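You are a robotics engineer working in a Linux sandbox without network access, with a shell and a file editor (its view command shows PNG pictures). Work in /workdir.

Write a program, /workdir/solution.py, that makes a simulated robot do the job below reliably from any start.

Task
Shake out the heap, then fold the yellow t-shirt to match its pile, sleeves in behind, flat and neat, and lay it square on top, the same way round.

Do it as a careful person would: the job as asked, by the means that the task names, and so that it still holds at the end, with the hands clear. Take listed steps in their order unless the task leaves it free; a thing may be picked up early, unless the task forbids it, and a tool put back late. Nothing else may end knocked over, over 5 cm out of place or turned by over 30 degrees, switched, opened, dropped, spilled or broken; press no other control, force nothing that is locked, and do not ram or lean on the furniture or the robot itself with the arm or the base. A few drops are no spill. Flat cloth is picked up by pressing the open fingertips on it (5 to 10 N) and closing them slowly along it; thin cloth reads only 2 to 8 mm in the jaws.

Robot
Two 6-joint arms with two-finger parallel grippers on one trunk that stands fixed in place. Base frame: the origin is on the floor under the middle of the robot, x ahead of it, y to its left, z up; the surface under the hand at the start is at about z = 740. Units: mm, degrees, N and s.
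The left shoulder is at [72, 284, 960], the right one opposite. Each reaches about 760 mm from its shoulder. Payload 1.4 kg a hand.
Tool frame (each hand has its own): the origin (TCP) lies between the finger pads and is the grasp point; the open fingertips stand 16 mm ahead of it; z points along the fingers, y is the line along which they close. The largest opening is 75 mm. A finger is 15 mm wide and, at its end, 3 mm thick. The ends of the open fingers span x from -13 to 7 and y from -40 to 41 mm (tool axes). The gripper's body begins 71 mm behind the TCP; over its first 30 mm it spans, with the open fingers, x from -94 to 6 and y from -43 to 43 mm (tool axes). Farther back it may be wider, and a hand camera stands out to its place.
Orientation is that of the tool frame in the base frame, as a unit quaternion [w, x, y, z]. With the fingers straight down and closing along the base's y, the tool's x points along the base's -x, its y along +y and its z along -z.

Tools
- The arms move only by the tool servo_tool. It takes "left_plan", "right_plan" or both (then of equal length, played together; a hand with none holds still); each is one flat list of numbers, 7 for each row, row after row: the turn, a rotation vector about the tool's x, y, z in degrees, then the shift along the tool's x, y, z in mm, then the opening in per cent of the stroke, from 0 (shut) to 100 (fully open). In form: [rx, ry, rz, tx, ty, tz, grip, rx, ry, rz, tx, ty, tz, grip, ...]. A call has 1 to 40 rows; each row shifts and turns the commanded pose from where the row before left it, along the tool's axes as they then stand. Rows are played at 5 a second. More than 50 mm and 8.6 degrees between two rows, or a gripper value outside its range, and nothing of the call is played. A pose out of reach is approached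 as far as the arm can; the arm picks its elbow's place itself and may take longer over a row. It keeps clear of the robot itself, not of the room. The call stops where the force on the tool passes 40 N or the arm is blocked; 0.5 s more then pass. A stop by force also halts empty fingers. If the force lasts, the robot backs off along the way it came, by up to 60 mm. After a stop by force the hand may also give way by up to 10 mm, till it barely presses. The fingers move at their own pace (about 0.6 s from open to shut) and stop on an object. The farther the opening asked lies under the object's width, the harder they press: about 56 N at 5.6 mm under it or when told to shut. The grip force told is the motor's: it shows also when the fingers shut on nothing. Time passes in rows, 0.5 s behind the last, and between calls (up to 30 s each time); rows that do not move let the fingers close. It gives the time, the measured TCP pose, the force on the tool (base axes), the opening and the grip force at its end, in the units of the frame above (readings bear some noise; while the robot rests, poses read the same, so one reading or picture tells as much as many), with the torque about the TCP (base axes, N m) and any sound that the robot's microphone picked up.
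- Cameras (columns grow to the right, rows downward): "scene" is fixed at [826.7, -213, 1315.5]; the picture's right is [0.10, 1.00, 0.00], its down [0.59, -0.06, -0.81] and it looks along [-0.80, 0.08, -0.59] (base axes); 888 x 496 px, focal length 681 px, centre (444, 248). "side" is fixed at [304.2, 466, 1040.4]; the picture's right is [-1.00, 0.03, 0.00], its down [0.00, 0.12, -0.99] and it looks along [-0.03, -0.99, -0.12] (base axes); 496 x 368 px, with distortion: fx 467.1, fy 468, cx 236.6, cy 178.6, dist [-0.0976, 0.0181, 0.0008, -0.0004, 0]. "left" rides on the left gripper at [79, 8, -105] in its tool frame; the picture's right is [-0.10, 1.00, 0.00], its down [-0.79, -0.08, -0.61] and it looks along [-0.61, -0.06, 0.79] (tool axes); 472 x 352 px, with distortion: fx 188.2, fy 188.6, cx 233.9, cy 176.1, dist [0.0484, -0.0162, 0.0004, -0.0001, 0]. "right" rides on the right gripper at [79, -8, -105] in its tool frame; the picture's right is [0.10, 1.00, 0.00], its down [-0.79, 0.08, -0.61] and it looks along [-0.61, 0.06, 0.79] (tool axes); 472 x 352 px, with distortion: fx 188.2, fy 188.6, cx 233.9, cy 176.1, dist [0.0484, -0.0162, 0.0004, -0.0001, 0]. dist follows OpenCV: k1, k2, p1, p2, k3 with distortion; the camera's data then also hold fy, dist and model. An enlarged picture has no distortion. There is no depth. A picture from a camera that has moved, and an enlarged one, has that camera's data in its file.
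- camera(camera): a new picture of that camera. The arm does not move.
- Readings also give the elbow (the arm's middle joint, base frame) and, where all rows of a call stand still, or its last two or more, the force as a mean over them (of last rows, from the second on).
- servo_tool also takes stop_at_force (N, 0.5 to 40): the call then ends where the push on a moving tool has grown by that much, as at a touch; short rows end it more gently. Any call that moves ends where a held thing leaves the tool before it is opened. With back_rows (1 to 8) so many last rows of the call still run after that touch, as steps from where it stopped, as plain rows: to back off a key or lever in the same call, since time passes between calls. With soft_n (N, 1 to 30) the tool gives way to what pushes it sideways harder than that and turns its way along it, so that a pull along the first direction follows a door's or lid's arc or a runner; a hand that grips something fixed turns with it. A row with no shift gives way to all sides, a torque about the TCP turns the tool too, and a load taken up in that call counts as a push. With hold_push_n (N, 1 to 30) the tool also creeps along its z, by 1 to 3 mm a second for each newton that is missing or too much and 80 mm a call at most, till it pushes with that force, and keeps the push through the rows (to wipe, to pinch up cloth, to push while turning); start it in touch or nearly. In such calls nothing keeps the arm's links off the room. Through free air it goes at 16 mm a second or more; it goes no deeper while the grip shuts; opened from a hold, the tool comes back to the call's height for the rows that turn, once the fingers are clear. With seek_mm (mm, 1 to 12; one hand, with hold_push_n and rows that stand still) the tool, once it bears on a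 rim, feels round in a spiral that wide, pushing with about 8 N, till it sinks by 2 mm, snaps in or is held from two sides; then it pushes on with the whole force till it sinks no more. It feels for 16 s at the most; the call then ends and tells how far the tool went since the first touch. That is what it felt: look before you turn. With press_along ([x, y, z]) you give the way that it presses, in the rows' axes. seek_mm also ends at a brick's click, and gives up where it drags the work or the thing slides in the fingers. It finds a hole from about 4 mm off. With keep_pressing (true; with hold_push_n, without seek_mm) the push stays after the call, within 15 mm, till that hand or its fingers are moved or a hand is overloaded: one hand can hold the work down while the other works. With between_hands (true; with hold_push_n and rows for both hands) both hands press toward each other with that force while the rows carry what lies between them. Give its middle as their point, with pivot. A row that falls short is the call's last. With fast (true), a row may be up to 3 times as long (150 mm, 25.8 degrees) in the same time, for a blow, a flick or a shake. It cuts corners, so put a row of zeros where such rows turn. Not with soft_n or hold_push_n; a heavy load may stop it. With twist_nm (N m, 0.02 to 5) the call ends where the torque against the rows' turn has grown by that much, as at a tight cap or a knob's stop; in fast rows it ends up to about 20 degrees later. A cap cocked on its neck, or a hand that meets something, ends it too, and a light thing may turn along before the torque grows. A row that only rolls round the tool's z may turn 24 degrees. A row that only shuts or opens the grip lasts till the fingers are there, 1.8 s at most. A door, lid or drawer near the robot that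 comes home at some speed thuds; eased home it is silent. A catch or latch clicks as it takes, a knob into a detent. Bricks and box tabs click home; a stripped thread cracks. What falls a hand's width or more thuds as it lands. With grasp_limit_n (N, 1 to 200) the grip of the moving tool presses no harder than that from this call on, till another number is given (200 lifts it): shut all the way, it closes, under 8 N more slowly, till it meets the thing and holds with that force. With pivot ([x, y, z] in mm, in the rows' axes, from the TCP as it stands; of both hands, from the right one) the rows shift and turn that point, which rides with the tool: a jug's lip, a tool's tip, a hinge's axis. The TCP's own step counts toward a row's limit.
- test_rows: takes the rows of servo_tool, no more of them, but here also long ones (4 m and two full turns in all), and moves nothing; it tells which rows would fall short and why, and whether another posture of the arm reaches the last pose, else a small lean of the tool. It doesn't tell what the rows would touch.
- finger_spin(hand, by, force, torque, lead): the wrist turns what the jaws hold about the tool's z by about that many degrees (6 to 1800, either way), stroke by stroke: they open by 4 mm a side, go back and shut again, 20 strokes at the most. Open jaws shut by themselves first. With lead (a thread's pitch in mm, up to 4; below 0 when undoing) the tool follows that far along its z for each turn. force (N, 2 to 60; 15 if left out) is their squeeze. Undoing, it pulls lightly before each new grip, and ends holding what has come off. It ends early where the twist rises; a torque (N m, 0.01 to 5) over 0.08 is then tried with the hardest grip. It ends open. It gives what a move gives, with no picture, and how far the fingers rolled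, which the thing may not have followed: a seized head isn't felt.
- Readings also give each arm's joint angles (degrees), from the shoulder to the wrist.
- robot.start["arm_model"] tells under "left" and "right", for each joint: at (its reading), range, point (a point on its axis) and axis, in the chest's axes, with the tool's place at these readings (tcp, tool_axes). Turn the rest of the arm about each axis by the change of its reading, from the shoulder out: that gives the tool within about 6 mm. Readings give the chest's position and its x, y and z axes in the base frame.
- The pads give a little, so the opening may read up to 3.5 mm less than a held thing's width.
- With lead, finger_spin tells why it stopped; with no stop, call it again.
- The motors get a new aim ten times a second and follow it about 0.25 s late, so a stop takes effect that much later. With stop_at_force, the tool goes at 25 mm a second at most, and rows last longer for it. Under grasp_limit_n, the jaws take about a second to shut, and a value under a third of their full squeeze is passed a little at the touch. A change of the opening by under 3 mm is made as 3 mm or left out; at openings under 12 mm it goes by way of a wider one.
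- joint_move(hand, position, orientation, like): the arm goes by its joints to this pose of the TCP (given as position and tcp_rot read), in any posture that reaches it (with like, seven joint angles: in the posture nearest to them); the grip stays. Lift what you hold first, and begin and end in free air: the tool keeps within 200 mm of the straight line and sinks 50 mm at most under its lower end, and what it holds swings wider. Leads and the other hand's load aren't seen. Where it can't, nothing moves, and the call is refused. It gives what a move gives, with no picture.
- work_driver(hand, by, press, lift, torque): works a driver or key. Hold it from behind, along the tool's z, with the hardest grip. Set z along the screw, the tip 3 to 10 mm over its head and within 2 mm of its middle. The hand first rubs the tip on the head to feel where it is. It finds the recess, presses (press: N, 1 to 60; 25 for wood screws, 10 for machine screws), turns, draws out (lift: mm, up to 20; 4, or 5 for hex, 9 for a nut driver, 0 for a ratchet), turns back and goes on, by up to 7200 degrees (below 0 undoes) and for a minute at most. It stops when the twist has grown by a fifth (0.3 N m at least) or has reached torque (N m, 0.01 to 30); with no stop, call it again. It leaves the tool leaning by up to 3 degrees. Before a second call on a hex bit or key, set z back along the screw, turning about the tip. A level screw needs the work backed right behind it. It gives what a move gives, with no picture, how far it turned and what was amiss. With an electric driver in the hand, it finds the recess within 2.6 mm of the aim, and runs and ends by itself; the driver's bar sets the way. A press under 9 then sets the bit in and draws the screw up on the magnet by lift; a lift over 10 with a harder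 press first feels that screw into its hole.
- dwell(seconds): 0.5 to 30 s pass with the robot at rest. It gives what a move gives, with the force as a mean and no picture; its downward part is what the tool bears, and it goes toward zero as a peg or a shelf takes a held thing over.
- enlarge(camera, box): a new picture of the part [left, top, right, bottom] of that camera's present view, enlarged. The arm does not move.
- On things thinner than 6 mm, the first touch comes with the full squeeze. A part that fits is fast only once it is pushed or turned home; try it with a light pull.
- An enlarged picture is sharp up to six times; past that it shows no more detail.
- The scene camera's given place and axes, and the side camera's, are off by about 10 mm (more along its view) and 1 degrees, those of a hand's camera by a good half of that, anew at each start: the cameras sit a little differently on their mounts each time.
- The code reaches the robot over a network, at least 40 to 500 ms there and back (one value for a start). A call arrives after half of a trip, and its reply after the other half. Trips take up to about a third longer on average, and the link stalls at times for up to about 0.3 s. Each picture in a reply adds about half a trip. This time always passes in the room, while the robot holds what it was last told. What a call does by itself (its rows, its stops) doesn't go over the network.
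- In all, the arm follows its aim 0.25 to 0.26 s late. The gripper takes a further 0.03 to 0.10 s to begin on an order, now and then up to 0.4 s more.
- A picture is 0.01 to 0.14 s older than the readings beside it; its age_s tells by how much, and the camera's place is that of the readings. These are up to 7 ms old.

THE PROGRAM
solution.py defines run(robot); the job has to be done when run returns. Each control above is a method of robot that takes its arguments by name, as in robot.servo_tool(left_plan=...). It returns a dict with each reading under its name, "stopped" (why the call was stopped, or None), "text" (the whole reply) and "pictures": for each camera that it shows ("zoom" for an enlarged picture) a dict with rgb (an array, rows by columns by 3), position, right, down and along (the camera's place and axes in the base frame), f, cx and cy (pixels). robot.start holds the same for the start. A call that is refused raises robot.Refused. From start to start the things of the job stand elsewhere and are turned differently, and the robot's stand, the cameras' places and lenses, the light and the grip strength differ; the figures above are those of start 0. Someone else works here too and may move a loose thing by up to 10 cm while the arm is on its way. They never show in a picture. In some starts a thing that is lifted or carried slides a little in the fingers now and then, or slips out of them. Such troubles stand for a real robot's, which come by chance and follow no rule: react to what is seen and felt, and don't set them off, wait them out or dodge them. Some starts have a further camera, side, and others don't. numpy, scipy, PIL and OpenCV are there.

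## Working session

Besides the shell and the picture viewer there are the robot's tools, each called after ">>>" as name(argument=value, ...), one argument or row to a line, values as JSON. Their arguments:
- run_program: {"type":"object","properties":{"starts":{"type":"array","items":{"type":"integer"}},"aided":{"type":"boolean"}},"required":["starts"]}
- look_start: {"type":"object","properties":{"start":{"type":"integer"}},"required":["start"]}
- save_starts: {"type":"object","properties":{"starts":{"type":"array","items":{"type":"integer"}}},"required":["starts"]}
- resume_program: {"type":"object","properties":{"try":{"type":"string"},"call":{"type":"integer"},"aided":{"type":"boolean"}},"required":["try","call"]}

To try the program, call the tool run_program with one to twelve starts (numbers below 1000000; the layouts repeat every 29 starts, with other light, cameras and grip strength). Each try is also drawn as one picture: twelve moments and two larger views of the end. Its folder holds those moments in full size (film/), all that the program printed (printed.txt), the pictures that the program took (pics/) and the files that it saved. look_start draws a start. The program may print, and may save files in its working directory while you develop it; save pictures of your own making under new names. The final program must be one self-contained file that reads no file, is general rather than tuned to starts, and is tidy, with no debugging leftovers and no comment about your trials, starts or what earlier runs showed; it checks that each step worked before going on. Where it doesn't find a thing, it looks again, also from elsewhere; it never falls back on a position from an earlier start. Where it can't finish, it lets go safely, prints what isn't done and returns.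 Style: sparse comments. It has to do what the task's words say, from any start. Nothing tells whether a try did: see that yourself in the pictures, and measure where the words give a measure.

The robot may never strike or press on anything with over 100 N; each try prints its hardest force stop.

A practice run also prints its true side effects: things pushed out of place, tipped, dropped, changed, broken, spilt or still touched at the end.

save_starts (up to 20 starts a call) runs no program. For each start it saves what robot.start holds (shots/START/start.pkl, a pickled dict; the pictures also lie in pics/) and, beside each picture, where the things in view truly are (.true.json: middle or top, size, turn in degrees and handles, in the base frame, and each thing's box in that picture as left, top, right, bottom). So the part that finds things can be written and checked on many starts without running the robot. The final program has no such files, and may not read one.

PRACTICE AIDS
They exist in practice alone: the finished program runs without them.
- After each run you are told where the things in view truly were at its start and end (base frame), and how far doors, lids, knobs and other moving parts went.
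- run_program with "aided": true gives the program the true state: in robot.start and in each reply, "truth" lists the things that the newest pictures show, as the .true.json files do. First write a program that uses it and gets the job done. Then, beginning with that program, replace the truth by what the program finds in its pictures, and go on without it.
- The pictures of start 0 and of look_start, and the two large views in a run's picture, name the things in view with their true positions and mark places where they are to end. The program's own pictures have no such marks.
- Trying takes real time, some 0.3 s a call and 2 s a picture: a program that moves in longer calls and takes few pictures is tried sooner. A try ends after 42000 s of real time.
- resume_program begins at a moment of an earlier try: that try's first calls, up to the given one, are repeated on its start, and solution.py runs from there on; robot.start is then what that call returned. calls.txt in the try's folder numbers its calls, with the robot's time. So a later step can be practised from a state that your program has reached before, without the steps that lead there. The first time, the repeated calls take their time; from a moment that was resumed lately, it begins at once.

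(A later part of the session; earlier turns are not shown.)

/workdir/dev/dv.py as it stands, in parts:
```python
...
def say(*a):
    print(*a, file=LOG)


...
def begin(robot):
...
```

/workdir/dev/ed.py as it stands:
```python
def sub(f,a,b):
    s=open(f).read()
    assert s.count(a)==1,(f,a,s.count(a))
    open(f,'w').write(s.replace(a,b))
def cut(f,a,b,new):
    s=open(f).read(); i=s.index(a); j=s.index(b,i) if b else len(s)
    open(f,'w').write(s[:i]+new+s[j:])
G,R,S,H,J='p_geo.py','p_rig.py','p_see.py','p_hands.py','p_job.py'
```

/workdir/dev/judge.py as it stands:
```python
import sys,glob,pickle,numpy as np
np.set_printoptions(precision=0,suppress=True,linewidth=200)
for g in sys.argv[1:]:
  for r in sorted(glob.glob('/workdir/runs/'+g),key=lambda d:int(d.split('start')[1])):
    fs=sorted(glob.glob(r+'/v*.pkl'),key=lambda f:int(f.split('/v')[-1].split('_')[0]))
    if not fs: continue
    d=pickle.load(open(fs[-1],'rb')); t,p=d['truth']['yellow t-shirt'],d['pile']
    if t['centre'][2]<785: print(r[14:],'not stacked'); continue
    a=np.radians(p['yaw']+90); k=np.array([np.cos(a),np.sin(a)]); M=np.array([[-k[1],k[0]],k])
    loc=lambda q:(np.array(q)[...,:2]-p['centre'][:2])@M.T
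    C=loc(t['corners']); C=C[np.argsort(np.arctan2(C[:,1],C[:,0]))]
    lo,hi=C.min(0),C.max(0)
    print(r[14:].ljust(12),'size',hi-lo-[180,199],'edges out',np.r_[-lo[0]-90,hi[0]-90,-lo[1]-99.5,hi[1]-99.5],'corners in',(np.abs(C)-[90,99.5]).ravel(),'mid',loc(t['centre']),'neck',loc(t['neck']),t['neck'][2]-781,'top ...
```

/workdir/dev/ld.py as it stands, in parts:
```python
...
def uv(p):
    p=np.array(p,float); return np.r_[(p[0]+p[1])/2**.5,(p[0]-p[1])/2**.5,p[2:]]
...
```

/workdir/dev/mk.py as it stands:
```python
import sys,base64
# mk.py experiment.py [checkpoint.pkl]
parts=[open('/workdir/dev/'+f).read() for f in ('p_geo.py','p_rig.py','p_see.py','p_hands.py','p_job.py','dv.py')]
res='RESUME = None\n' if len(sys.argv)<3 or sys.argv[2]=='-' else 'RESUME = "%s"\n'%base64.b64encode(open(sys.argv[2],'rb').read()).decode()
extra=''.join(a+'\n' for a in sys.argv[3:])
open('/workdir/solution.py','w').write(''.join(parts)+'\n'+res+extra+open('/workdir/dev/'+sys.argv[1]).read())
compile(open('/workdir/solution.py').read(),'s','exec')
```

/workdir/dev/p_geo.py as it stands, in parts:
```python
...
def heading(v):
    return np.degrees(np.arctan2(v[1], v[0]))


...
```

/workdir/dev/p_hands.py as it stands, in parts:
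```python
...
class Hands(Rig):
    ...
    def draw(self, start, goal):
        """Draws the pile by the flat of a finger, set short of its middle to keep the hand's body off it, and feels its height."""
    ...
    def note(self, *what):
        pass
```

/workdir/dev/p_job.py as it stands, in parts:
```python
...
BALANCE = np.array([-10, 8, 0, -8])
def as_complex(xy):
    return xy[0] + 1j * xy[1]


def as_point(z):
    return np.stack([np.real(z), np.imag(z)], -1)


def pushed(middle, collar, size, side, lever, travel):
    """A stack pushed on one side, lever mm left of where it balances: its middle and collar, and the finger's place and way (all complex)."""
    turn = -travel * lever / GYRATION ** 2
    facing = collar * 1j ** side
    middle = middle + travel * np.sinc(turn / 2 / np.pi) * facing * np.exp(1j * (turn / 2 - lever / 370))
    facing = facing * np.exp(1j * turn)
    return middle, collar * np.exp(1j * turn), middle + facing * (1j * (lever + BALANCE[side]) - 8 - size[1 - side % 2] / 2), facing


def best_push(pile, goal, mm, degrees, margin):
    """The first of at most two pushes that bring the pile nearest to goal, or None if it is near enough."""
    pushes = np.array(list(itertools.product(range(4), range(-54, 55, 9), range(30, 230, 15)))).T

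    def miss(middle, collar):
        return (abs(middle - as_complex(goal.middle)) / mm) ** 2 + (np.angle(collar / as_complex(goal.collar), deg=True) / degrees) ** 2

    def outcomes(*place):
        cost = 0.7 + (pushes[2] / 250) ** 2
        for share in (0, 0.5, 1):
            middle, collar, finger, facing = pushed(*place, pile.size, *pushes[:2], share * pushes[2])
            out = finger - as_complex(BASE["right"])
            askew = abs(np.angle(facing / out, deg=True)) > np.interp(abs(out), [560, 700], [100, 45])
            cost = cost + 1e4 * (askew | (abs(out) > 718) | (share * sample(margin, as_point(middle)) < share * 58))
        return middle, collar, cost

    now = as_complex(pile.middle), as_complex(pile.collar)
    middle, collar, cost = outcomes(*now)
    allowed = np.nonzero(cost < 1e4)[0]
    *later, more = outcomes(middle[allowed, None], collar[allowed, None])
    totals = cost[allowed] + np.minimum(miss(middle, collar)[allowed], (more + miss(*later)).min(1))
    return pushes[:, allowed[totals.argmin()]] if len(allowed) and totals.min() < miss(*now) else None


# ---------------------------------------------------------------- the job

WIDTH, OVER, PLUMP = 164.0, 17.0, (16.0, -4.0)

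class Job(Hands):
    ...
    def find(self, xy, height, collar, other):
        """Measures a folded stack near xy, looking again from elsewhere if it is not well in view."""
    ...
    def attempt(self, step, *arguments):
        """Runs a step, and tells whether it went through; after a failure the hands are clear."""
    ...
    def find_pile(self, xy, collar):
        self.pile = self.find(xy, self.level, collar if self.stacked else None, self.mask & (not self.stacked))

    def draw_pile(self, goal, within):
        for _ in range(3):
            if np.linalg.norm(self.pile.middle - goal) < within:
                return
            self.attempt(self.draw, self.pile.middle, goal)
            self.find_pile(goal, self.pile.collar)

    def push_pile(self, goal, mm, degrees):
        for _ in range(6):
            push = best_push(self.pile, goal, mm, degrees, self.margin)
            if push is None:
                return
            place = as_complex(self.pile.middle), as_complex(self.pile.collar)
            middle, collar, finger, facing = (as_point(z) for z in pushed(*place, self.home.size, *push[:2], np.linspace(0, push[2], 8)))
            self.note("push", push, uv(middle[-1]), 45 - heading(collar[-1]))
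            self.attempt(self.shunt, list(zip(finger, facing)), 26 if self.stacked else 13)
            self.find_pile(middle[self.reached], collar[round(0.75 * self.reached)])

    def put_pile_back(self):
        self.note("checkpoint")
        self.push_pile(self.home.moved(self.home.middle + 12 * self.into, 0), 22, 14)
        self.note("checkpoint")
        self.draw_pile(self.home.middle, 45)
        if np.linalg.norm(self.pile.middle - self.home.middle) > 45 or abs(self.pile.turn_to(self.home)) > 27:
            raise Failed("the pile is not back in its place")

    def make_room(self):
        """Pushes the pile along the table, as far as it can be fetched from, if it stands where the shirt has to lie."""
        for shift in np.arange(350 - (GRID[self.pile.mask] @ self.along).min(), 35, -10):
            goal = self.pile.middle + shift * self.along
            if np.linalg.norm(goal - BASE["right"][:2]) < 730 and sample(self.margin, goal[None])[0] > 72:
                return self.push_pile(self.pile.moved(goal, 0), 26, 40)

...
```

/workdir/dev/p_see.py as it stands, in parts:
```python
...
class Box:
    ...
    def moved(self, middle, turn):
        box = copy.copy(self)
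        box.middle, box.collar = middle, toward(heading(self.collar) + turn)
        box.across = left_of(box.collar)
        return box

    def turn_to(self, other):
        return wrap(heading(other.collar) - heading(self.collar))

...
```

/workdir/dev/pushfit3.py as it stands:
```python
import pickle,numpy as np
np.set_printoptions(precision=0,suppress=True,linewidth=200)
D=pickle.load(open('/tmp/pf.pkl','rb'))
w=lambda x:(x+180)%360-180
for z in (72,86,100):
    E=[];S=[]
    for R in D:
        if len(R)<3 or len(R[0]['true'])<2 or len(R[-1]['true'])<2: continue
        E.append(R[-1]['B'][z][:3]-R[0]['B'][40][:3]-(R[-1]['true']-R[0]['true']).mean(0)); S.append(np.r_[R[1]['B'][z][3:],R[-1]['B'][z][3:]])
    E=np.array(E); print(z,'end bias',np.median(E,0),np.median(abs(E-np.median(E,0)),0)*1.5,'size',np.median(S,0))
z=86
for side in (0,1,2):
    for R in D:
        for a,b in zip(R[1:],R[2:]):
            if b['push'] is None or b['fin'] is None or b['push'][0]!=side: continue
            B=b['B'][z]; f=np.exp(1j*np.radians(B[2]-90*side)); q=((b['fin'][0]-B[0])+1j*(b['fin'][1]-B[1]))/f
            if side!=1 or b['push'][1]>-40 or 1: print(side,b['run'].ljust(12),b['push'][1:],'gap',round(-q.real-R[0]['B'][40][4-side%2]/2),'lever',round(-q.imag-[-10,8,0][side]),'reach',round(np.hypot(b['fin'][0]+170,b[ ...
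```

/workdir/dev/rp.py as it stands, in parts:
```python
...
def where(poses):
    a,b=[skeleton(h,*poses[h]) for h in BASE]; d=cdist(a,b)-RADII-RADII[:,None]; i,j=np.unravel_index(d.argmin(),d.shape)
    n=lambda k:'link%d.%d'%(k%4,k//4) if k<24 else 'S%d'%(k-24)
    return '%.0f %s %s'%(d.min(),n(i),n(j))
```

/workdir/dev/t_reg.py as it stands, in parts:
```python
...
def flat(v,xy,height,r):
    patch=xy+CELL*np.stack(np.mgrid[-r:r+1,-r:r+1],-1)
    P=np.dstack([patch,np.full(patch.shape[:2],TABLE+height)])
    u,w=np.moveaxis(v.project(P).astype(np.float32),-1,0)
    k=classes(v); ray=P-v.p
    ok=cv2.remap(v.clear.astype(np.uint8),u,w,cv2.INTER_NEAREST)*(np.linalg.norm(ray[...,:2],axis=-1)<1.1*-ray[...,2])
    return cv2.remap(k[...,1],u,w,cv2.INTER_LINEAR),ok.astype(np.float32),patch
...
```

```bash
cd /workdir/dev && sed -i "s/st=float(re.search(r'top (\\\\S+)',l)\[1\])>805;/st=float(re.search(r'top (\\\\S+)',l)[1])>805 and any('held at [' in q for q in L[:i]);/" pushfit2.py && grep -n "st=" pushfit2.py | head -2 && python3 pushfit2.py '076_*' '077_*' '080_*' && python3 pushfit3.py
```

```text
14:            st=float(re.search(r'top (\S+)',l)[1])>805 and any('held at [' in q for q in L[:i]); n=int(re.search(r'#(\d+)',l)[1])
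24:                out.append(dict(run=r[14:],st=st,push=push,fin=fin,true=P(l),B=B))
72 end bias [9. 1. 3.] [6. 5. 4.] size [187. 192. 192. 193.]
86 end bias [-0. -4.  3.] [7. 6. 4.] size [180. 182. 178. 182.]
100 end bias [-9. -8.  4.] [6. 6. 3.] size [171. 172. 164. 171.]
0 076_start33  [-18. 105.] gap -15 lever -6 reach 623 turn -31 of -18
0 076_start33  [36. 30.] gap -19 lever 50 reach 661 turn 4 of 10
0 076_start43  [ 0. 30.] gap 3 lever -5 reach 648 turn 5 of 0
0 076_start55  [-9. 45.] gap -2 lever -15 reach 663 turn 3 of -4
0 077_start51  [-54.  90.] gap -32 lever -82 reach 512 turn -33 of -47
0 077_start51  [ 18. 120.] gap -6 lever 21 reach 602 turn 5 of 21
0 077_start51  [54. 30.] gap -3 lever 57 reach 640 turn 9 of 16
0 077_start74  [-45. 105.] gap -3 lever -28 reach 585 turn -30 of -46
0 077_start74  [-18.  60.] gap -8 lever -13 reach 631 turn -8 of -10
0 077_start77  [-36.  30.] gap -4 lever -30 reach 637 turn -13 of -10
0 077_start77  [ 0. 30.] gap -2 lever 3 reach 680 turn 2 of 0
0 077_start77  [-9. 30.] gap -2 lever -9 reach 686 turn 3 of -3
0 077_start79  [-54.  30.] gap -3 lever -53 reach 585 turn -7 of -16
0 080_start62  [-27.  60.] gap -10 lever -23 reach 614 turn -17 of -16
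0 080_start70  [18. 30.] gap 13 lever 13 reach 625 turn 13 of 5
0 080_start80  [-45.  60.] gap 0 lever -31 reach 560 turn -16 of -26
0 080_start80  [-36.  30.] gap -2 lever -32 reach 572 turn -6 of -10
0 080_start83  [-27.  90.] gap -21 lever -23 reach 648 turn -23 of -23
1 076_start30  [-54.  90.] gap 3 lever -67 reach 494 turn -17 of -47
1 076_start30  [-45. 150.] gap 1 lever -74 reach 692 turn -65 of -65
1 076_start33  [-54. 135.] gap 7 lever -57 reach 605 turn -81 of -70
1 076_start34  [-45. 150.] gap 4 lever -71 reach 678 turn -71 of -65
1 076_start36  [-36. 105.] gap 5 lever -33 reach 522 turn -48 of -37
1 076_start36  [27. 90.] gap 3 lever 34 reach 632 turn 22 of 23
1 076_start36  [-45.  60.] gap 3 lever -46 reach 670 turn -33 of -26
1 076_start40  [-27. 120.] gap -2 lever -24 reach 487 turn -31 of -31
1 076_start40  [-18. 165.] gap 13 lever -11 reach 656 turn -36 of -29
1 076_start41  [-54. 120.] gap 16 lever -38 reach 490 turn -25 of -63
1 076_start41  [-54.  75.] gap 12 lever -57 reach 596 turn -41 of -39
1 076_start43  [-36. 225.] gap 3 lever -62 reach 652 turn -85 of -78
1 076_start46  [-45. 150.] gap -1 lever -38 reach 524 turn -18 of -65
1 076_start46  [-45. 105.] gap 3 lever -55 reach 614 turn -50 of -46
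1 076_start47  [-54. 135.] gap 15 lever -45 reach 481 turn -26 of -70
1 076_start47  [-54.  90.] gap 12 lever -61 reach 594 turn -50 of -47
1 076_start55  [ -9. 120.] gap 1 lever 1 reach 551 turn -27 of -10
1 076_start55  [-45.  90.] gap 1 lever -71 reach 672 turn -37 of -39
1 076_start57  [-36. 150.] gap 15 lever -52 reach 641 turn -59 of -52
1 077_start51  [-54. 135.] gap -36 lever 75 reach 421 turn -89 of -70
1 077_start52  [-54. 105.] gap 0 lever -59 reach 545 turn -56 of -55
1 077_start52  [ -9. 120.] gap -5 lever -13 reach 651 turn 5 of -10
1 077_start53  [-54.  90.] gap 11 lever -56 reach 604 turn -54 of -47
1 077_start56  [-54. 135.] gap 9 lever -73 reach 668 turn -70 of -70
1 077_start58  [  0. 150.] gap 14 lever 9 reach 542 turn 1 of 0
1 077_start58  [-45. 150.] gap 20 lever -45 reach 696 turn -58 of -65
1 077_start59  [-54. 120.] gap 7 lever -70 reach 711 turn -63 of -63
1 077_start74  [-54. 120.] gap 2 lever -65 reach 588 turn -65 of -63
1 077_start75  [-54. 105.] gap 7 lever -47 reach 599 turn -62 of -55
1 077_start77  [-54.  90.] gap 5 lever -73 reach 557 turn -40 of -47
1 077_start77  [-54.  30.] gap 15 lever -56 reach 604 turn -17 of -16
1 077_start77  [-54.  30.] gap 16 lever -55 reach 658 turn -15 of -16
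1 077_start78  [-54. 150.] gap 11 lever -69 reach 617 turn -81 of -78
1 077_start79  [-54. 120.] gap 5 lever -57 reach 598 turn -70 of -63
1 080_start60  [-54.  75.] gap 14 lever -60 reach 588 turn -38 of -39
1 080_start61  [-54. 120.] gap 11 lever -53 reach 565 turn -68 of -63
1 080_start61  [ -9. 105.] gap 6 lever -12 reach 663 turn 3 of -9
1 080_start62  [-54. 165.] gap 13 lever -80 reach 655 turn -89 of -86
1 080_start63  [-54. 135.] gap 13 lever -74 reach 674 turn -72 of -70
1 080_start64  [-45.  90.] gap 14 lever -33 reach 489 turn -36 of -39
1 080_start64  [-45. 135.] gap 16 lever -53 reach 662 turn -57 of -59
1 080_start66  [-54. 120.] gap 11 lever -66 reach 701 turn -66 of -63
1 080_start68  [-54. 135.] gap 6 lever -86 reach 643 turn -67 of -70
1 080_start70  [-54. 120.] gap 15 lever -70 reach 600 turn -71 of -63
1 080_start72  [-45. 195.] gap 5 lever -61 reach 659 turn -79 of -85
1 080_start80  [-54. 135.] gap 3 lever -44 reach 435 turn -13 of -70
1 080_start80  [-54. 120.] gap 5 lever -63 reach 593 turn -63 of -63
1 080_start83  [-54. 165.] gap 13 lever -84 reach 660 turn -91 of -86
1 080_start85  [-54. 150.] gap 11 lever -68 reach 669 turn -74 of -78
2 076_start30  [-36.  75.] gap -20 lever -62 reach 546 turn -15 of -26
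2 076_start34  [-54.  45.] gap -7 lever -46 reach 587 turn -21 of -23
2 076_start41  [-54.  30.] gap 0 lever -51 reach 526 turn -14 of -16
2 076_start46  [ 0. 90.] gap -7 lever -2 reach 491 turn 0 of 0
2 076_start47  [ 0. 60.] gap 0 lever -3 reach 453 turn 2 of 0
2 076_start57  [-45.  75.] gap 0 lever -41 reach 553 turn -32 of -33
2 077_start53  [-54.  45.] gap -31 lever -96 reach 578 turn -6 of -23
2 077_start53  [-45.  30.] gap 8 lever -33 reach 558 turn -18 of -13
2 077_start56  [-54.  45.] gap 0 lever -40 reach 563 turn -25 of -23
2 077_start59  [-36. 135.] gap 9 lever -29 reach 616 turn -45 of -47
2 077_start75  [-9. 75.] gap 4 lever -11 reach 514 turn -6 of -7
2 080_start60  [-54.  75.] gap -12 lever -78 reach 614 turn -29 of -39
2 080_start63  [-45.  60.] gap -20 lever -75 reach 608 turn -13 of -26
2 080_start66  [-36. 135.] gap 15 lever -33 reach 617 turn -47 of -47
2 080_start68  [-54.  45.] gap -8 lever -44 reach 546 turn -23 of -23
2 080_start70  [-54.  45.] gap -6 lever -43 reach 526 turn -23 of -23
2 080_start85  [-54.  45.] gap 3 lever -43 reach 535 turn -25 of -23
```

```bash
cd /workdir/dev && cat drift.py; python3 drift.py '077_*' '080_*' | cut -c1-220
```

```text
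import sys,glob,pickle,re,numpy as np
np.set_printoptions(precision=0,suppress=True,linewidth=200)
for g in sys.argv[1:]:
  for r in sorted(glob.glob('/workdir/runs/'+g)):
    L=open(r+'/log.txt').read().split('\n'); k=max([i for i,l in enumerate(L) if 'held at [' in l],default=None)
    if k is None: continue
    out=[]; push=''; prev=None
    for l in L[k:]:
        m=re.match(r'== find #(\d+)',l)
        if ' push ' in l: push=re.search(r'\[.*?\]',l).group(0)
        if m:
            d=pickle.load(open(r+'/v%03d_find.pkl'%int(m.group(1)),'rb')); t,p=d['truth']['yellow t-shirt'],d['pile']
            a=np.radians(p['yaw']+90); kk=np.array([np.cos(a),np.sin(a)]); M=np.array([[-kk[1],kk[0]],kk])
            loc=lambda q:(np.array(q)[...,:2]-p['centre'][:2])@M.T
            C=loc(t['corners']); C=C[np.argsort(np.arctan2(C[:,1],C[:,0]))]
            now=np.r_[loc(t['centre']),loc(t['neck']),np.degrees(np.arctan2(*(C[1]-C[0])[::-1]))]
            if prev is None: out.append('mid,neck,turn %s'%now)
            elif np.abs(now-prev)[:4].max()>2: out.append('%s %s'%(push,now-prev))
            prev=now
    print(r[14:],*out,sep=' | ')
077_start51 | mid,neck,turn [ -7. -13. -25.  87.   8.]
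077_start52 | mid,neck,turn [ -0. -16. -15.  85.   3.]
077_start53 | mid,neck,turn [ 16. -19.  11.  82.  -5.]
077_start56 | mid,neck,turn [ -2. -13. -24.  80.   1.]
077_start58 | mid,neck,turn [ -6. -18. -11.  82.  -2.] | [  1 -45 150] [-1. -1. -2. -0.  4.] | [  1 -45 150] [ -5.  -2. -11.  -3.   2.]
077_start59 | mid,neck,turn [ -1. -18.  -5.  81.  -2.]
077_start74 | mid,neck,turn [ -7.   9. -25. 108.   7.]
077_start75 | mid,neck,turn [  4. -12.  -8.  82.  -5.]
077_start77 | mid,neck,turn [22. -6. 34. 74. -6.] | [  1 -54  90] [ 5.  2.  6.  1. -0.] | [ 0 -9 30] [-4. -2. -8. -3.  1.]
077_start78 | mid,neck,turn [  0. -12.  -2.  81.  -0.] | [  1 -54 150] [ 1.  2.  1.  2. -1.]
077_start79 | mid,neck,turn [  5. -16.   0.  74.  -4.]
080_start60 | mid,neck,turn [  2.  35. -31. 122.  11.] | [  1 -54  75] [ 1.  2.  0.  1. -0.] | [  1 -54  75] [-5. -1. -9. -3.  1.]
080_start61 | mid,neck,turn [ 10. -15.  15.  77.  -4.]
080_start62 | mid,neck,turn [-2. -9. -5. 87. -2.] | [  1 -54 165] [1. 2. 0. 2. 0.]
080_start63 | mid,neck,turn [ 8. -7. 12. 78. -5.] | [  1 -54 135] [ 1.  2. -1.  2.  1.]
080_start64 | mid,neck,turn [  7. -11.  13.  91.  -3.]
080_start66 | mid,neck,turn [  5. -13.  -8.  84.  -4.] | [  2 -36 135] [-2. -5. -2. -6. -0.]
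080_start68 | mid,neck,turn [ -1.  -4. -23.  85.   5.] | [  1 -54 135] [ 2.  3.  1.  2. -0.]
080_start70 | mid,neck,turn [ -6.  -9. -11.  75.   2.]
080_start72 | mid,neck,turn [ -2. -13.  -9.  78.  -1.]
080_start80 | mid,neck,turn [ -8. -20. -29.  66.   4.]
080_start83 | mid,neck,turn [  9. -12. -10.  79.   1.] | [  1 -54 165] [ 2.  2.  3.  3. -1.]
080_start85 | mid,neck,turn [ -1. -14.  -3.  79.   1.] | [  1 -54 150] [ 2.  2.  3.  2. -2.]
```

```bash
cd /workdir/dev && mkdir -p old/c20a && cp p_*.py old/c20a/ && cp ../solution.py old/c20a/solution_086.py && cat ed.py && cat > edit1.py <<'EOF'
from ed import *
sub(J,'''- 8 - size[1 - side % 2] / 2), facing''','''- 8 * (side % 2) - size[1 - side % 2] / 2), facing''')
sub(J,'''at most two pushes''','''at most three pushes''')
s=open(J).read()
a=s.index('    now = as_complex(pile.middle), as_complex(pile.collar)\n'); b=s.index('\n\n# ---------------------------------------------------------------- the job')
s=s[:a]+'''    middle, collar, cost, first = (np.array([[x]]) for x in (as_complex(pile.middle), as_complex(pile.collar), 0, -1))
    best, least = None, miss(middle, collar).item()
    for _ in range(3):
        middle, collar, more = outcomes(middle, collar)
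        plans = [a[more < 1e4] for a in (middle, collar, cost + more, np.where(first < 0, np.arange(pushes.shape[1]), first))]
        cheapest = np.argsort(plans[2])
        cells = (plans[0] / 14).round() + 1e3 * (np.angle(plans[1]) * 8).round()
        middle, collar, cost, first = (a[cheapest[np.unique(cells[cheapest], return_index=True)[1]], None] for a in plans)
        totals = cost + miss(middle, collar)
        if totals.min(initial=np.inf) < least:
            best, least = pushes[:, first.flat[totals.argmin()]], totals.min()
    return best
'''+s[b:]
open(J,'w').write(s)
EOF
python3 edit1.py && cat > mc.py <<'EOF'
from ld import *
import zlib,time,re
from multiprocessing import Pool
old={}
exec(compile(''.join(open('/workdir/dev/old/c20a/'+f).read() for f in ('p_geo.py','p_rig.py','p_see.py','p_hands.py','p_job.py')),'o','exec'),old)
def unp(v):
    o=object.__new__(Box); o.__dict__.update(v[1]); return o
def cases():
    C={}
    for r in sorted(glob.glob('/workdir/runs/0[678][076]_start*')):
        if r[14:17] not in ('067','076','077','080'): continue
        fs=sorted(glob.glob(r+'/c*.pkl'))
        if not fs: continue
        for f in fs[-3:]:
            c=pickle.loads(zlib.decompress(open(f,'rb').read()))['rig']
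            if c.get('stacked'):
                C[r[14:]]=dict(home=unp(c['home']),pile=unp(c['pile']),margin=c['margin'],into=c['into'],along=c['along'],edge=c['edge']); break
    return C
def real(pile,seen,push,size,gapmodel,rng):
    side,lever,travel=push
    facing=as_complex(pile.collar)*1j**side; e=(as_complex(seen.middle)-as_complex(pile.middle))/facing
    travel=max(0,travel+[-3,8,0,8][side]-gapmodel(side)+e.real+rng.normal(0,5))
    lever=(lever+e.imag+rng.normal(0,6))*(1 if side%2 else 0.85)
    m,c,*_=pushed(as_complex(pile.middle),as_complex(pile.collar),size,side,np.clip(lever,-60,60),travel)
    return pile.moved(as_point(m)+rng.normal(0,0.06*travel,2),np.angle(c/as_complex(pile.collar),deg=True))
def trial(a):
    name,k,policy=a; c=C[name]; rng=np.random.default_rng(k); home=c['home']; p=c['pile']
    xy=p.middle+rng.normal(0,15,2)
    if 'near' in policy: xy=xy-c['into']*max(0,p.middle@c['into']-c['edge']-135)
    p=p.moved(xy,rng.normal(0,6)); p.size=np.array([180,185.])
    plan,gm=(old['best_push'],lambda s:8) if 'old' in policy else (best_push,lambda s:8*(s%2))
    n=0
    for _ in range(6):
        seen=p.moved(p.middle+rng.normal(0,5,2),rng.normal(0,3))
        push=plan(seen,home.moved(home.middle+(12 if 'old' in policy or 'far' in policy else 0)*c['into'],0),22,14,c['margin'])
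        if push is None: break
        p=real(p,seen,push,home.size,gm,rng); n+=1
    return np.linalg.norm(p.middle-home.middle),abs(p.turn_to(home)),n
C=cases()
if __name__=='__main__':
    names=[n for n in C if int(n.split('start')[1])%29 in eval(sys.argv[1])]
    N=int(sys.argv[2])
    for policy in sys.argv[3:]:
        t=time.time(); R=np.array(Pool(2).map(trial,[(n,k,policy) for n in names for k in range(N)])).reshape(len(names),N,3)
        bad=(R[...,0]>42)|(R[...,1]>25)
        print(policy,R.mean((0,1)),'bad %.3f'%bad.mean(),{n:b for n,b in zip(names,bad.sum(1)) if b},round(time.time()-t))
EOF
python3 -c "
from mc import *
for n,c in C.items(): print(n,int(n.split('start')[1])%29,round(c['edge']),uv(c['pile'].middle),round((45-heading(c['pile'].collar))%360),uv(c['home'].middle),round((45-heading(c['home'].collar))%360))
" | sort -k2 -n | awk '$2==19||$2==21||$2==2||$2==10||$2==5||$2==1||$2==8'; timeout 550 python3 mc.py '(19,21,2,10)' 4 old new new_near
```

```text
def sub(f,a,b):
    s=open(f).read()
    assert s.count(a)==1,(f,a,s.count(a))
    open(f,'w').write(s.replace(a,b))
def cut(f,a,b,new):
    s=open(f).read(); i=s.index(a); j=s.index(b,i) if b else len(s)
    open(f,'w').write(s[:i]+new+s[j:])
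G,R,S,H,J='p_geo.py','p_rig.py','p_see.py','p_hands.py','p_job.py'
076_start30 1 353 [269.6 544.4] 186 [482.  609.3] 95
077_start59 1 354 [249.  592.5] 201 [486.4 609.8] 95
067_start31 2 397 [301.9 501.3] 180 [365.6 607.7] 95
080_start60 2 396 [265.8 608.3] 193 [365.3 606.3] 96
076_start34 5 447 [293.1 565.8] 172 [458.2 589.2] 90
080_start63 5 446 [304.8 583.3] 176 [457.7 587.6] 90
067_start37 8 357 [283.3 476.2] 158 [504.2 524.4] 78
080_start66 8 357 [263.3 568.3] 186 [503.8 524.5] 77
067_start39 10 409 [305.1 522.9] 163 [390.8 589.1] 81
067_start48 19 404 [296.6 547.3] 152 [376.8 687.4] 71
077_start77 19 403 [309.  537.5] 163 [377.3 685.1] 72
067_start50 21 405 [307.2 521.2] 162 [329.3 652.7] 91
077_start79 21 405 [296.1 584.7] 182 [332.8 652.1] 91
old [36.3 16.   2.8] bad 0.393 {'067_start50': np.int64(2), '077_start77': np.int64(1), '077_start79': np.int64(4), '080_start60': np.int64(4)} 1
new [33.9 18.8  2.6] bad 0.429 {'067_start39': np.int64(1), '067_start50': np.int64(3), '077_start77': np.int64(1), '077_start79': np.int64(4), '080_start60': np.int64(3)} 24
new_near [33.2 14.7  2.4] bad 0.286 {'067_start39': np.int64(1), '067_start50': np.int64(3), '077_start77': np.int64(1), '077_start79': np.int64(2), '080_start60': np.int64(1)} 31
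```

```bash
cd /workdir/dev && ls ../runs/077_start79/c3*.pkl && cat > e70.py <<'EOF'


def pushed2(middle, collar, size, side, lever, slant, travel):
    depth = size[1 - side % 2] / 2
    turn = -travel * (lever * np.cos(slant) + depth * np.sin(slant)) / 68.0 ** 2
    facing = collar * 1j ** side
    middle = middle + travel * np.sinc(turn / 2 / np.pi) * facing * np.exp(1j * (turn / 2 + slant))
    facing = facing * np.exp(1j * turn)
    return middle, collar * np.exp(1j * turn), middle + facing * (1j * (lever + BALANCE[side]) - 8 * (side % 2) - depth), facing


def run(robot):
    g, _ = begin(robot)
    say("    held at [ ]")
    g.level += 14
    g.find_pile(g.pile.middle, g.pile.collar)
    for side, lever, slant, travel in PUSHES:
        place = as_complex(g.pile.middle), as_complex(g.pile.collar)
        middle, collar, finger, facing = (as_point(z) for z in pushed2(*place, g.home.size, side, lever, np.radians(slant), np.linspace(0, travel, 8)))
        g.note("push", np.array([side, lever, travel]), uv(middle[-1]), 45 - heading(collar[-1]), uv(finger[0]), uv(finger[-1]))
        g.attempt(g.shunt, list(zip(finger, facing)), 26)
        g.find_pile(middle[g.reached], collar[round(0.75 * g.reached)])
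EOF
python3 mk.py e70.py ../runs/077_start79/c325.pkl 'PUSHES=[(1,-50,-20,95)]'
```

```text
../runs/077_start79/c307.pkl
../runs/077_start79/c325.pkl
../runs/077_start79/c342.pkl
```

>>> resume_program(
  try="077_start79",
  call=325,
  aided=true,
)

```text
start 79: the program ran to its end; ended at 476 s after 12 calls; force stops 0; side effects: tee pile was pushed out of place; tee pile was pushed out of place; picture: runs/087_start79/film.png
truly, at the start (base frame, mm): yellow t-shirt middle [365.0, -349.0, 773.0], its own corners (two of the hem, then the upper outer ends) [[290.0, -295.0, 750.0], [330.0, -369.0, 741.0], [375.0, -452.0, 745.0], [397.0, -259.0, 741.0]], the middle of its top edge [453.0, -380.0, 745.0], 21% lying open; steel pot middle [163.0, -573.0, 768.0], turned 135.0 degrees; brass sieve middle [100.0, -614.0, 764.0], turned 135.0 degrees; door lever middle [644.0, 236.0, 1021.0], turned to -0.0 degrees (shut 0.0, open 40.0)
truly, at the end (base frame, mm): yellow t-shirt middle [706.0, -206.0, 794.0], its own corners (two of the hem, then the upper outer ends) [[777.0, -257.0, 792.0], [713.0, -275.0, 793.0], [745.0, -222.0, 803.0], [702.0, -174.0, 787.0]], the middle of its top edge [715.0, -296.0, 789.0], 28% lying open; door middle [440.0, 440.0, 999.0], turned to 0.0 degrees (shut 0.0, open 100.0); folded yellow t-shirt middle [671.0, -207.0, 750.0], turned 165.0 degrees; folded yellow t-shirt middle [706.0, -220.0, 770.0], turned -170.0 degrees; door lever middle [644.0, 236.0, 1021.0], turned to -0.0 degrees (shut 0.0, open 40.0)
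truly, parts that move: door lever turns from 0 (shut) to 40 (open) degrees: -0 at the start, -0 to -0 on the way, -0 at the end; door turns from 0 (shut) to 100 (open) degrees: 0 at the start, 0 to 0 on the way, 0 at the end
```

```bash
cd /workdir/dev && cat ../runs/087_start79/log.txt
```

```text
    held at [ ]
== find #329 t=455 real 1124 top 820.0 open 0.27 (293, 581, 183) (300, 585, 185)
    box [289. 582.] theta 184 [169. 178.] fill 0.95
    push [  1 -50  95] [318. 663.] 96.1 [253. 491.] [225. 695.]
behind   #331 t=459.2 r uv [256. 466. 754.] err [2. 1. 5.] F [-1.  0.  0.] open 0.0 st [ 36. -24. -90.]
pushed   #332 t=470.1 r uv [224. 694. 747.] err [-0.  0.  3.] F [-1. -1.  1.] open 0.0 st [ 47.  11. -90.]
== find #337 t=475 real 1194 top 819.0 open 0.28 (328, 621, 150) (344, 655, 125)
    box [320. 634.] theta 123 [215. 177.] fill 0.89
```

View /workdir/runs/087_start79/film.png

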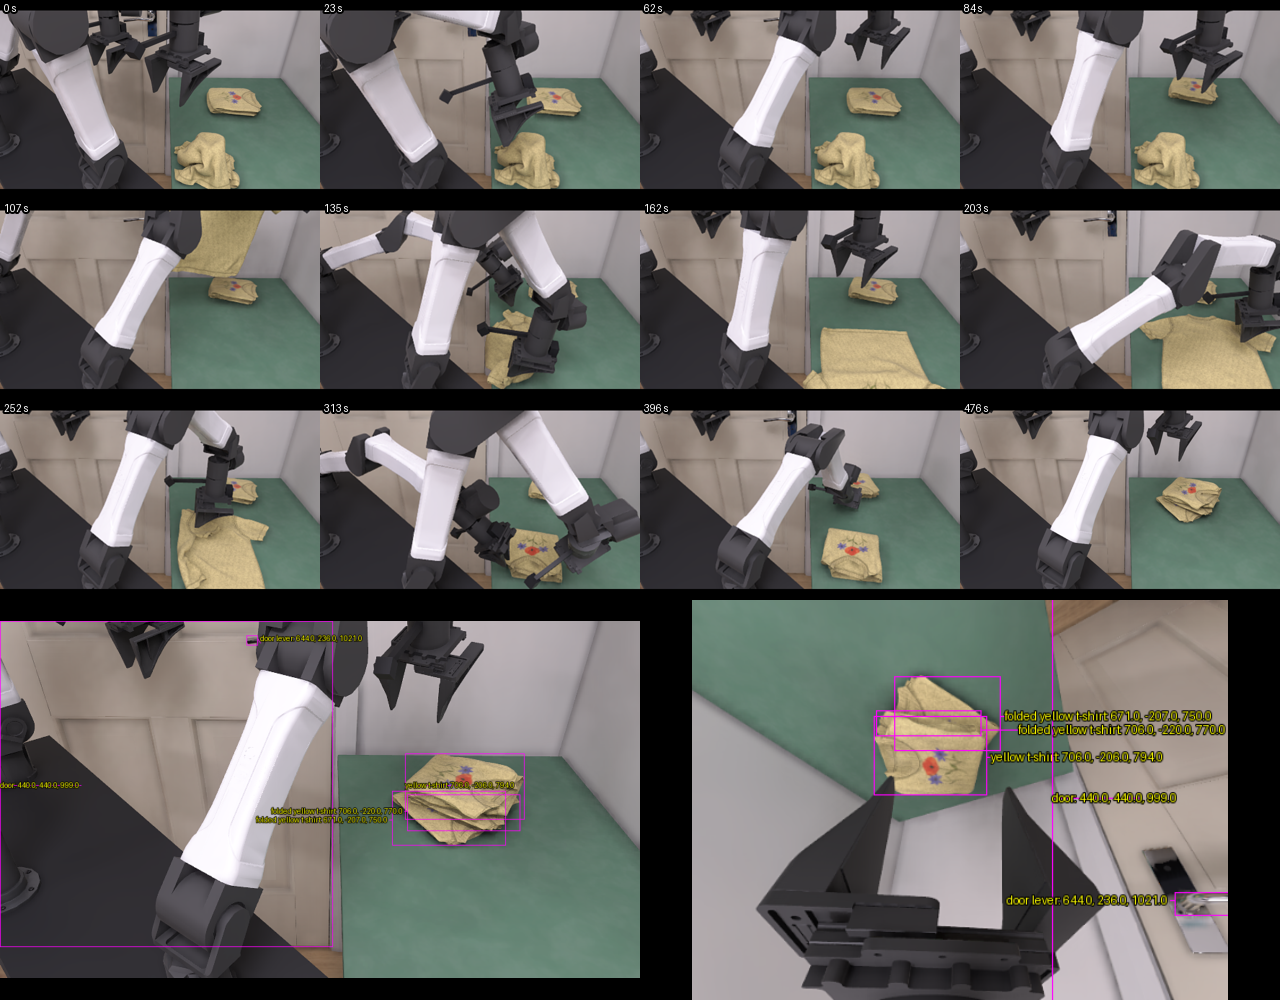

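```bash
cd /workdir/dev && cp old/c20a/p_job.py . && cat > edit1.py <<'EOF'
from ed import *
sub(J,'''    return middle, collar * np.exp(1j * turn), middle + facing * (1j * (lever + BALANCE[side]) - 8 - size[1 - side % 2] / 2), facing''',
'''    finger = 1j * (lever * (1 - travel / 700) + BALANCE[side]) - size[1 - side % 2] / 2 - 8 * (side % 2)
    return middle, collar * np.exp(1j * turn), middle + facing * finger, facing''')
sub(J,'''"""The first of at most two pushes that bring the pile nearest to goal, or None if it is near enough."""''',
'''"""What it costs to bring the pile near goal by at most two pushes, and the first of them; None if it is near enough."""''')
sub(J,'''    return pushes[:, allowed[totals.argmin()]] if len(allowed) and totals.min() < miss(*now) else None''',
'''    return min([(miss(*now), None), *zip(totals, pushes.T[allowed])], key=lambda plan: plan[0])''')
sub(J,'''            push = best_push(self.pile, goal, mm, degrees, self.margin)''','''            push = best_push(self.pile, goal, mm, degrees, self.margin)[1]''')
sub(J,'''self.find(xy, self.level, collar''','''self.find(xy, self.level + 14 * self.stacked, collar''')
cut(J,'''    def put_pile_back(self):''','''        if np.linalg.norm(self.pile.middle - self.home.middle) > 45''','''    def put_pile_back(self):
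        """Pushes the pile home; where it has no room to turn on the way, it is drawn back first."""
        def effort(way):
            drawing = way.any() * (2 + np.linalg.norm(way) / 200 + abs(way @ self.pile.across) / 90)
            return drawing + best_push(self.pile.moved(self.pile.middle + way, 0), self.home, 22, 14, self.margin)[0]

        ways = [-a * self.along - b * self.into for a in (0, 45, 70, 95, 120) for b in (0, 45, 90)]
        for _ in range(3):
            self.note("checkpoint")
            way = min((way for way in ways if not way.any() or (self.pile.middle + way) @ self.into > self.edge + 80), key=effort)
            self.note("way", uv(way), effort(way), effort(0 * way))
            self.draw_pile(self.pile.middle + way, 40)
            self.push_pile(self.home, 22, 14)
''')
EOF
python3 edit1.py && python3 - <<'EOF'
import re
s=open('/workdir/dev/mc.py').read()
a=s.index("    n=0\n"); b=s.index("C=cases()")
s=s[:a]+'''    n=d=0
    see=lambda p:p.moved(p.middle+rng.normal(0,5,2),rng.normal(0,3))
    seen=see(p); goal=home.moved(home.middle+(12 if 'old' in policy or 'far' in policy else 0)*c['into'],0)
    D=float(re.search(r'draw([\\d.]+)',policy)[1]) if 'draw' in policy else 1e9
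    for _ in range(3):
        effort=lambda way:way.any()*(D+np.linalg.norm(way)/200+abs(way@seen.across)/90)+best_push(seen.moved(seen.middle+way,0),goal,22,14,c['margin'])[0]
        way=min((w for w in [-a*c['along']-b*c['into'] for a in (0,45,70,95,120) for b in (0,45,90)] if not w.any() or (seen.middle+w)@c['into']>c['edge']+80),key=effort)
        if way.any(): p=p.moved(p.middle+way+rng.normal(0,8,2),rng.normal(0,8)); seen=see(p); d+=1
        for _ in range(6):
            push=plan(seen,goal,22,14,c['margin'])
            if push is None: break
            p=real(p,seen,push,home.size,gm,rng); n+=1; seen=see(p)
    return np.linalg.norm(p.middle-home.middle),abs(p.turn_to(home)),n,d*10
'''+s[b:]
s=s.replace("(best_push,lambda s:8*(s%2))","(lambda *a:best_push(*a)[1],lambda s:8*(s%2))").replace("N,3)","N,4)").replace("{n:b for","{n:int(b) for").replace("round(time.time()-t))","'draws',{n[9:]:round(float(b)/10,1) for n,b in zip(names,R[...,3].mean(1)) if b>1})")
open('/workdir/dev/mc.py','w').write(s)
EOF
timeout 550 python3 mc.py 'range(29)' 8 old new draw2 draw3 draw2_near draw2_far draw3_near
```

```text
old [25.5 10.2  2.7  0. ] bad 0.200 {'067_start31': 1, '067_start32': 1, '067_start39': 1, '067_start42': 1, '067_start44': 1, '067_start45': 2, '067_start48': 1, '067_start50': 5, '076_start33': 1, '076_start34': 2, '076_start41': 3, '076_start43': 2, '077_start51': 1, '077_start52': 1, '077_start53': 1, '077_start56': 5, '077_start59': 2, '077_start74': 2, '077_start77': 2, '077_start78': 3, '077_start79': 7, '080_start60': 7, '080_start61': 1, '080_start62': 1, '080_start63': 3, '080_start64': 2, '080_start66': 4, '080_start72': 1, '080_start80': 1, '080_start83': 1, '080_start85': 6} draws {}
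new [21.9 10.   2.5  0. ] bad 0.161 {'067_start31': 1, '067_start32': 1, '067_start39': 1, '067_start44': 1, '067_start45': 2, '067_start48': 1, '067_start50': 4, '076_start33': 1, '076_start41': 1, '076_start43': 2, '077_start51': 1, '077_start53': 1, '077_start56': 5, '077_start59': 3, '077_start74': 2, '077_start77': 2, '077_start78': 1, '077_start79': 7, '080_start60': 6, '080_start62': 1, '080_start63': 2, '080_start64': 1, '080_start66': 4, '080_start72': 1, '080_start80': 1, '080_start83': 1, '080_start85': 4} draws {}
```

```bash
cd /workdir/dev && sed -i 's/rng=np.random.default_rng(k);/rng=np.random.default_rng(k+100*int(name[9:]));/; s/        effort=lambda way/        if best_push(seen,goal,22,14,c["margin"])[0]<D and plan(seen,goal,22,14,c["margin"]) is None: break\n        need=best_push(seen,goal,22,14,c["margin"])[0]>D+.9\n        effort=lambda way/; s/if not w.any() or (seen/if not w.any() or need and (seen/; s/0.06\*travel/0.045*travel/' mc.py && export OMP_NUM_THREADS=1 OPENBLAS_NUM_THREADS=1 && time timeout 570 python3 -u mc.py 'range(29)' 4 new draw2 draw3 draw2_near
```

```text
new [21.6  9.1  2.4  0. ] bad 0.139 {'067_start31': 2, '067_start38': 1, '067_start39': 1, '067_start45': 1, '067_start50': 1, '076_start36': 1, '076_start43': 1, '077_start56': 2, '077_start59': 1, '077_start74': 2, '077_start77': 3, '077_start79': 2, '080_start60': 2, '080_start72': 1, '080_start83': 1, '080_start85': 3} draws {}
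draw2 [16.1  6.5  2.5  2.3] bad 0.006 {'080_start83': 1} draws {'31': 1.0, '38': 0.2, '39': 0.8, '45': 0.2, '50': 0.5, '36': 0.5, '43': 0.2, '52': 0.2, '56': 1.0, '59': 0.2, '74': 1.0, '77': 0.8, '79': 0.8, '60': 1.0, '63': 0.2, '66': 0.2, '72': 0.2, '85': 1.2}
draw3 [17.3  6.9  2.5  1.6] bad 0.039 {'067_start31': 1, '067_start38': 1, '067_start39': 1, '077_start56': 1, '077_start59': 1, '080_start60': 1, '080_start83': 1} draws {'31': 0.5, '45': 0.2, '50': 0.5, '36': 0.5, '43': 0.2, '56': 0.5, '74': 0.5, '77': 0.8, '79': 0.8, '60': 1.0, '63': 0.2, '72': 0.2, '85': 1.2}
draw2_near [15.6  6.7  2.5  2. ] bad 0.000 {} draws {'31': 1.0, '38': 0.2, '39': 0.8, '45': 0.2, '50': 0.5, '30': 0.2, '36': 0.5, '43': 0.2, '52': 0.2, '56': 1.0, '74': 1.0, '77': 0.8, '79': 0.5, '63': 0.2, '72': 0.2, '85': 1.2}
real	2m20.768s
user	3m34.637s
sys	0m54.329s
```

```bash
cd /workdir/dev && cat > e71.py <<'EOF'


def run(robot):
    g, _ = begin(robot)
    say("    held at [ ]")
    g.find_pile(g.pile.middle, g.pile.collar)
    g.put_pile_back()
    say("END", g.robot.t, "home", uv(g.home.middle), "pile", uv(g.pile.middle), g.home.turn_to(g.pile), g.home.size, g.pile.size)
EOF
python3 mk.py e71.py ../runs/077_start79/c325.pkl
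```

```text
(no output)
```

>>> resume_program(
  try="077_start79",
  call=325,
  aided=true,
)

```text
start 79: the program ran to its end; ended at 490 s after 22 calls; force stops 0; side effects: none; picture: runs/088_start79/film.png
truly, at the start (base frame, mm): yellow t-shirt middle [365.0, -349.0, 773.0], its own corners (two of the hem, then the upper outer ends) [[290.0, -295.0, 750.0], [330.0, -369.0, 741.0], [375.0, -452.0, 745.0], [397.0, -259.0, 741.0]], the middle of its top edge [453.0, -380.0, 745.0], 21% lying open; steel pot middle [163.0, -573.0, 768.0], turned 135.0 degrees; brass sieve middle [100.0, -614.0, 764.0], turned 135.0 degrees; door lever middle [644.0, 236.0, 1021.0], turned to -0.0 degrees (shut 0.0, open 40.0)
truly, at the end (base frame, mm): yellow t-shirt middle [708.0, -221.0, 794.0], its own corners (two of the hem, then the upper outer ends) [[795.0, -229.0, 792.0], [749.0, -278.0, 793.0], [751.0, -216.0, 803.0], [688.0, -194.0, 788.0]], the middle of its top edge [762.0, -299.0, 788.0], 28% lying open; door middle [440.0, 440.0, 999.0], turned to 0.0 degrees (shut 0.0, open 100.0); folded yellow t-shirt middle [712.0, -236.0, 770.0], turned -141.0 degrees; folded yellow t-shirt middle [709.0, -228.0, 750.0], turned -144.0 degrees; door lever middle [644.0, 236.0, 1021.0], turned to -0.0 degrees (shut 0.0, open 40.0)
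truly, parts that move: door lever turns from 0 (shut) to 40 (open) degrees: -0 at the start, -0 to -0 on the way, -0 at the end; door turns from 0 (shut) to 100 (open) degrees: 0 at the start, 0 to 0 on the way, 0 at the end
```

```bash
cd /workdir/dev && cat ../runs/088_start79/log.txt; python3 drift.py '088_*'; python3 judge.py 077_start79 '088_*'
```

```text
    held at [ ]
== find #329 t=455 real 3 top 820.0 open 0.27 (293, 581, 183) (300, 585, 185)
    box [289. 581.] theta 183 [169. 178.] fill 0.95
    way [-95.   0.] 4.44 7.36
on pile  #332 t=461.1 r uv [257. 559. 787.] err [ 9.  8. 17.] F [ 1. -0.  2.] open 0.0 st [58. -0. 90.]
drawn    #334 t=463.8 r uv [162. 558. 784.] err [10.  6. 13.] F [ 2. -0.  1.] open 0.0 st [58. -0. 90.]
== find #339 t=469 real 88 top 818.0 open 0.28 (226, 576, 176) (234, 581, 178)
    box [231. 583.] theta 176 [181. 192.] fill 0.95
    push [  1 -54 150] [340. 669.] 97.64
behind   #341 t=473.4 r uv [178. 472. 751.] err [0. 1. 2.] F [-1. -0.  1.] open 0.0 st [ 32. -20. -90.]
pushed   #342 t=483.9 r uv [245. 693. 750.] err [-2.  2.  3.] F [-1. -1.  1.] open 0.0 st [ 48.   9. -90.]
== find #347 t=489 real 220 top 818.0 open 0.28 (337, 670, 96) (340, 663, 99)
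    box [344. 664.] theta 98 [192. 194.] fill 0.91
    way [0. 0.] 0.78 0.78
    way [0. 0.] 0.78 0.78
END 489.3 home [333. 652.] pile [344. 664.] -6.670440673828125 [162. 193.] [192. 194.]
088_start79 | mid,neck,turn [  5. -16.   0.  74.  -4.] |  [-0.  1. -3.  6.  1.] | [  1 -54 150] [ 2.  0.  2. -0.  0.]
077_start79  size [ -1. -17.] edges out [ -7.   6.   1. -19.] corners in [-10.  -8. -12.   1.   6. -19.  -7. -42.] mid [  5. -15.] neck [-1. 75.] 8.0 top 38.0 0.28
088_start79  size [  1. -19.] edges out [ -6.   7.  -0. -19.] corners in [-12.  -8. -11.  -0.   7. -19.  -6. -39.] mid [  6. -14.] neck [-1. 80.] 7.0 top 37.0 0.28
```

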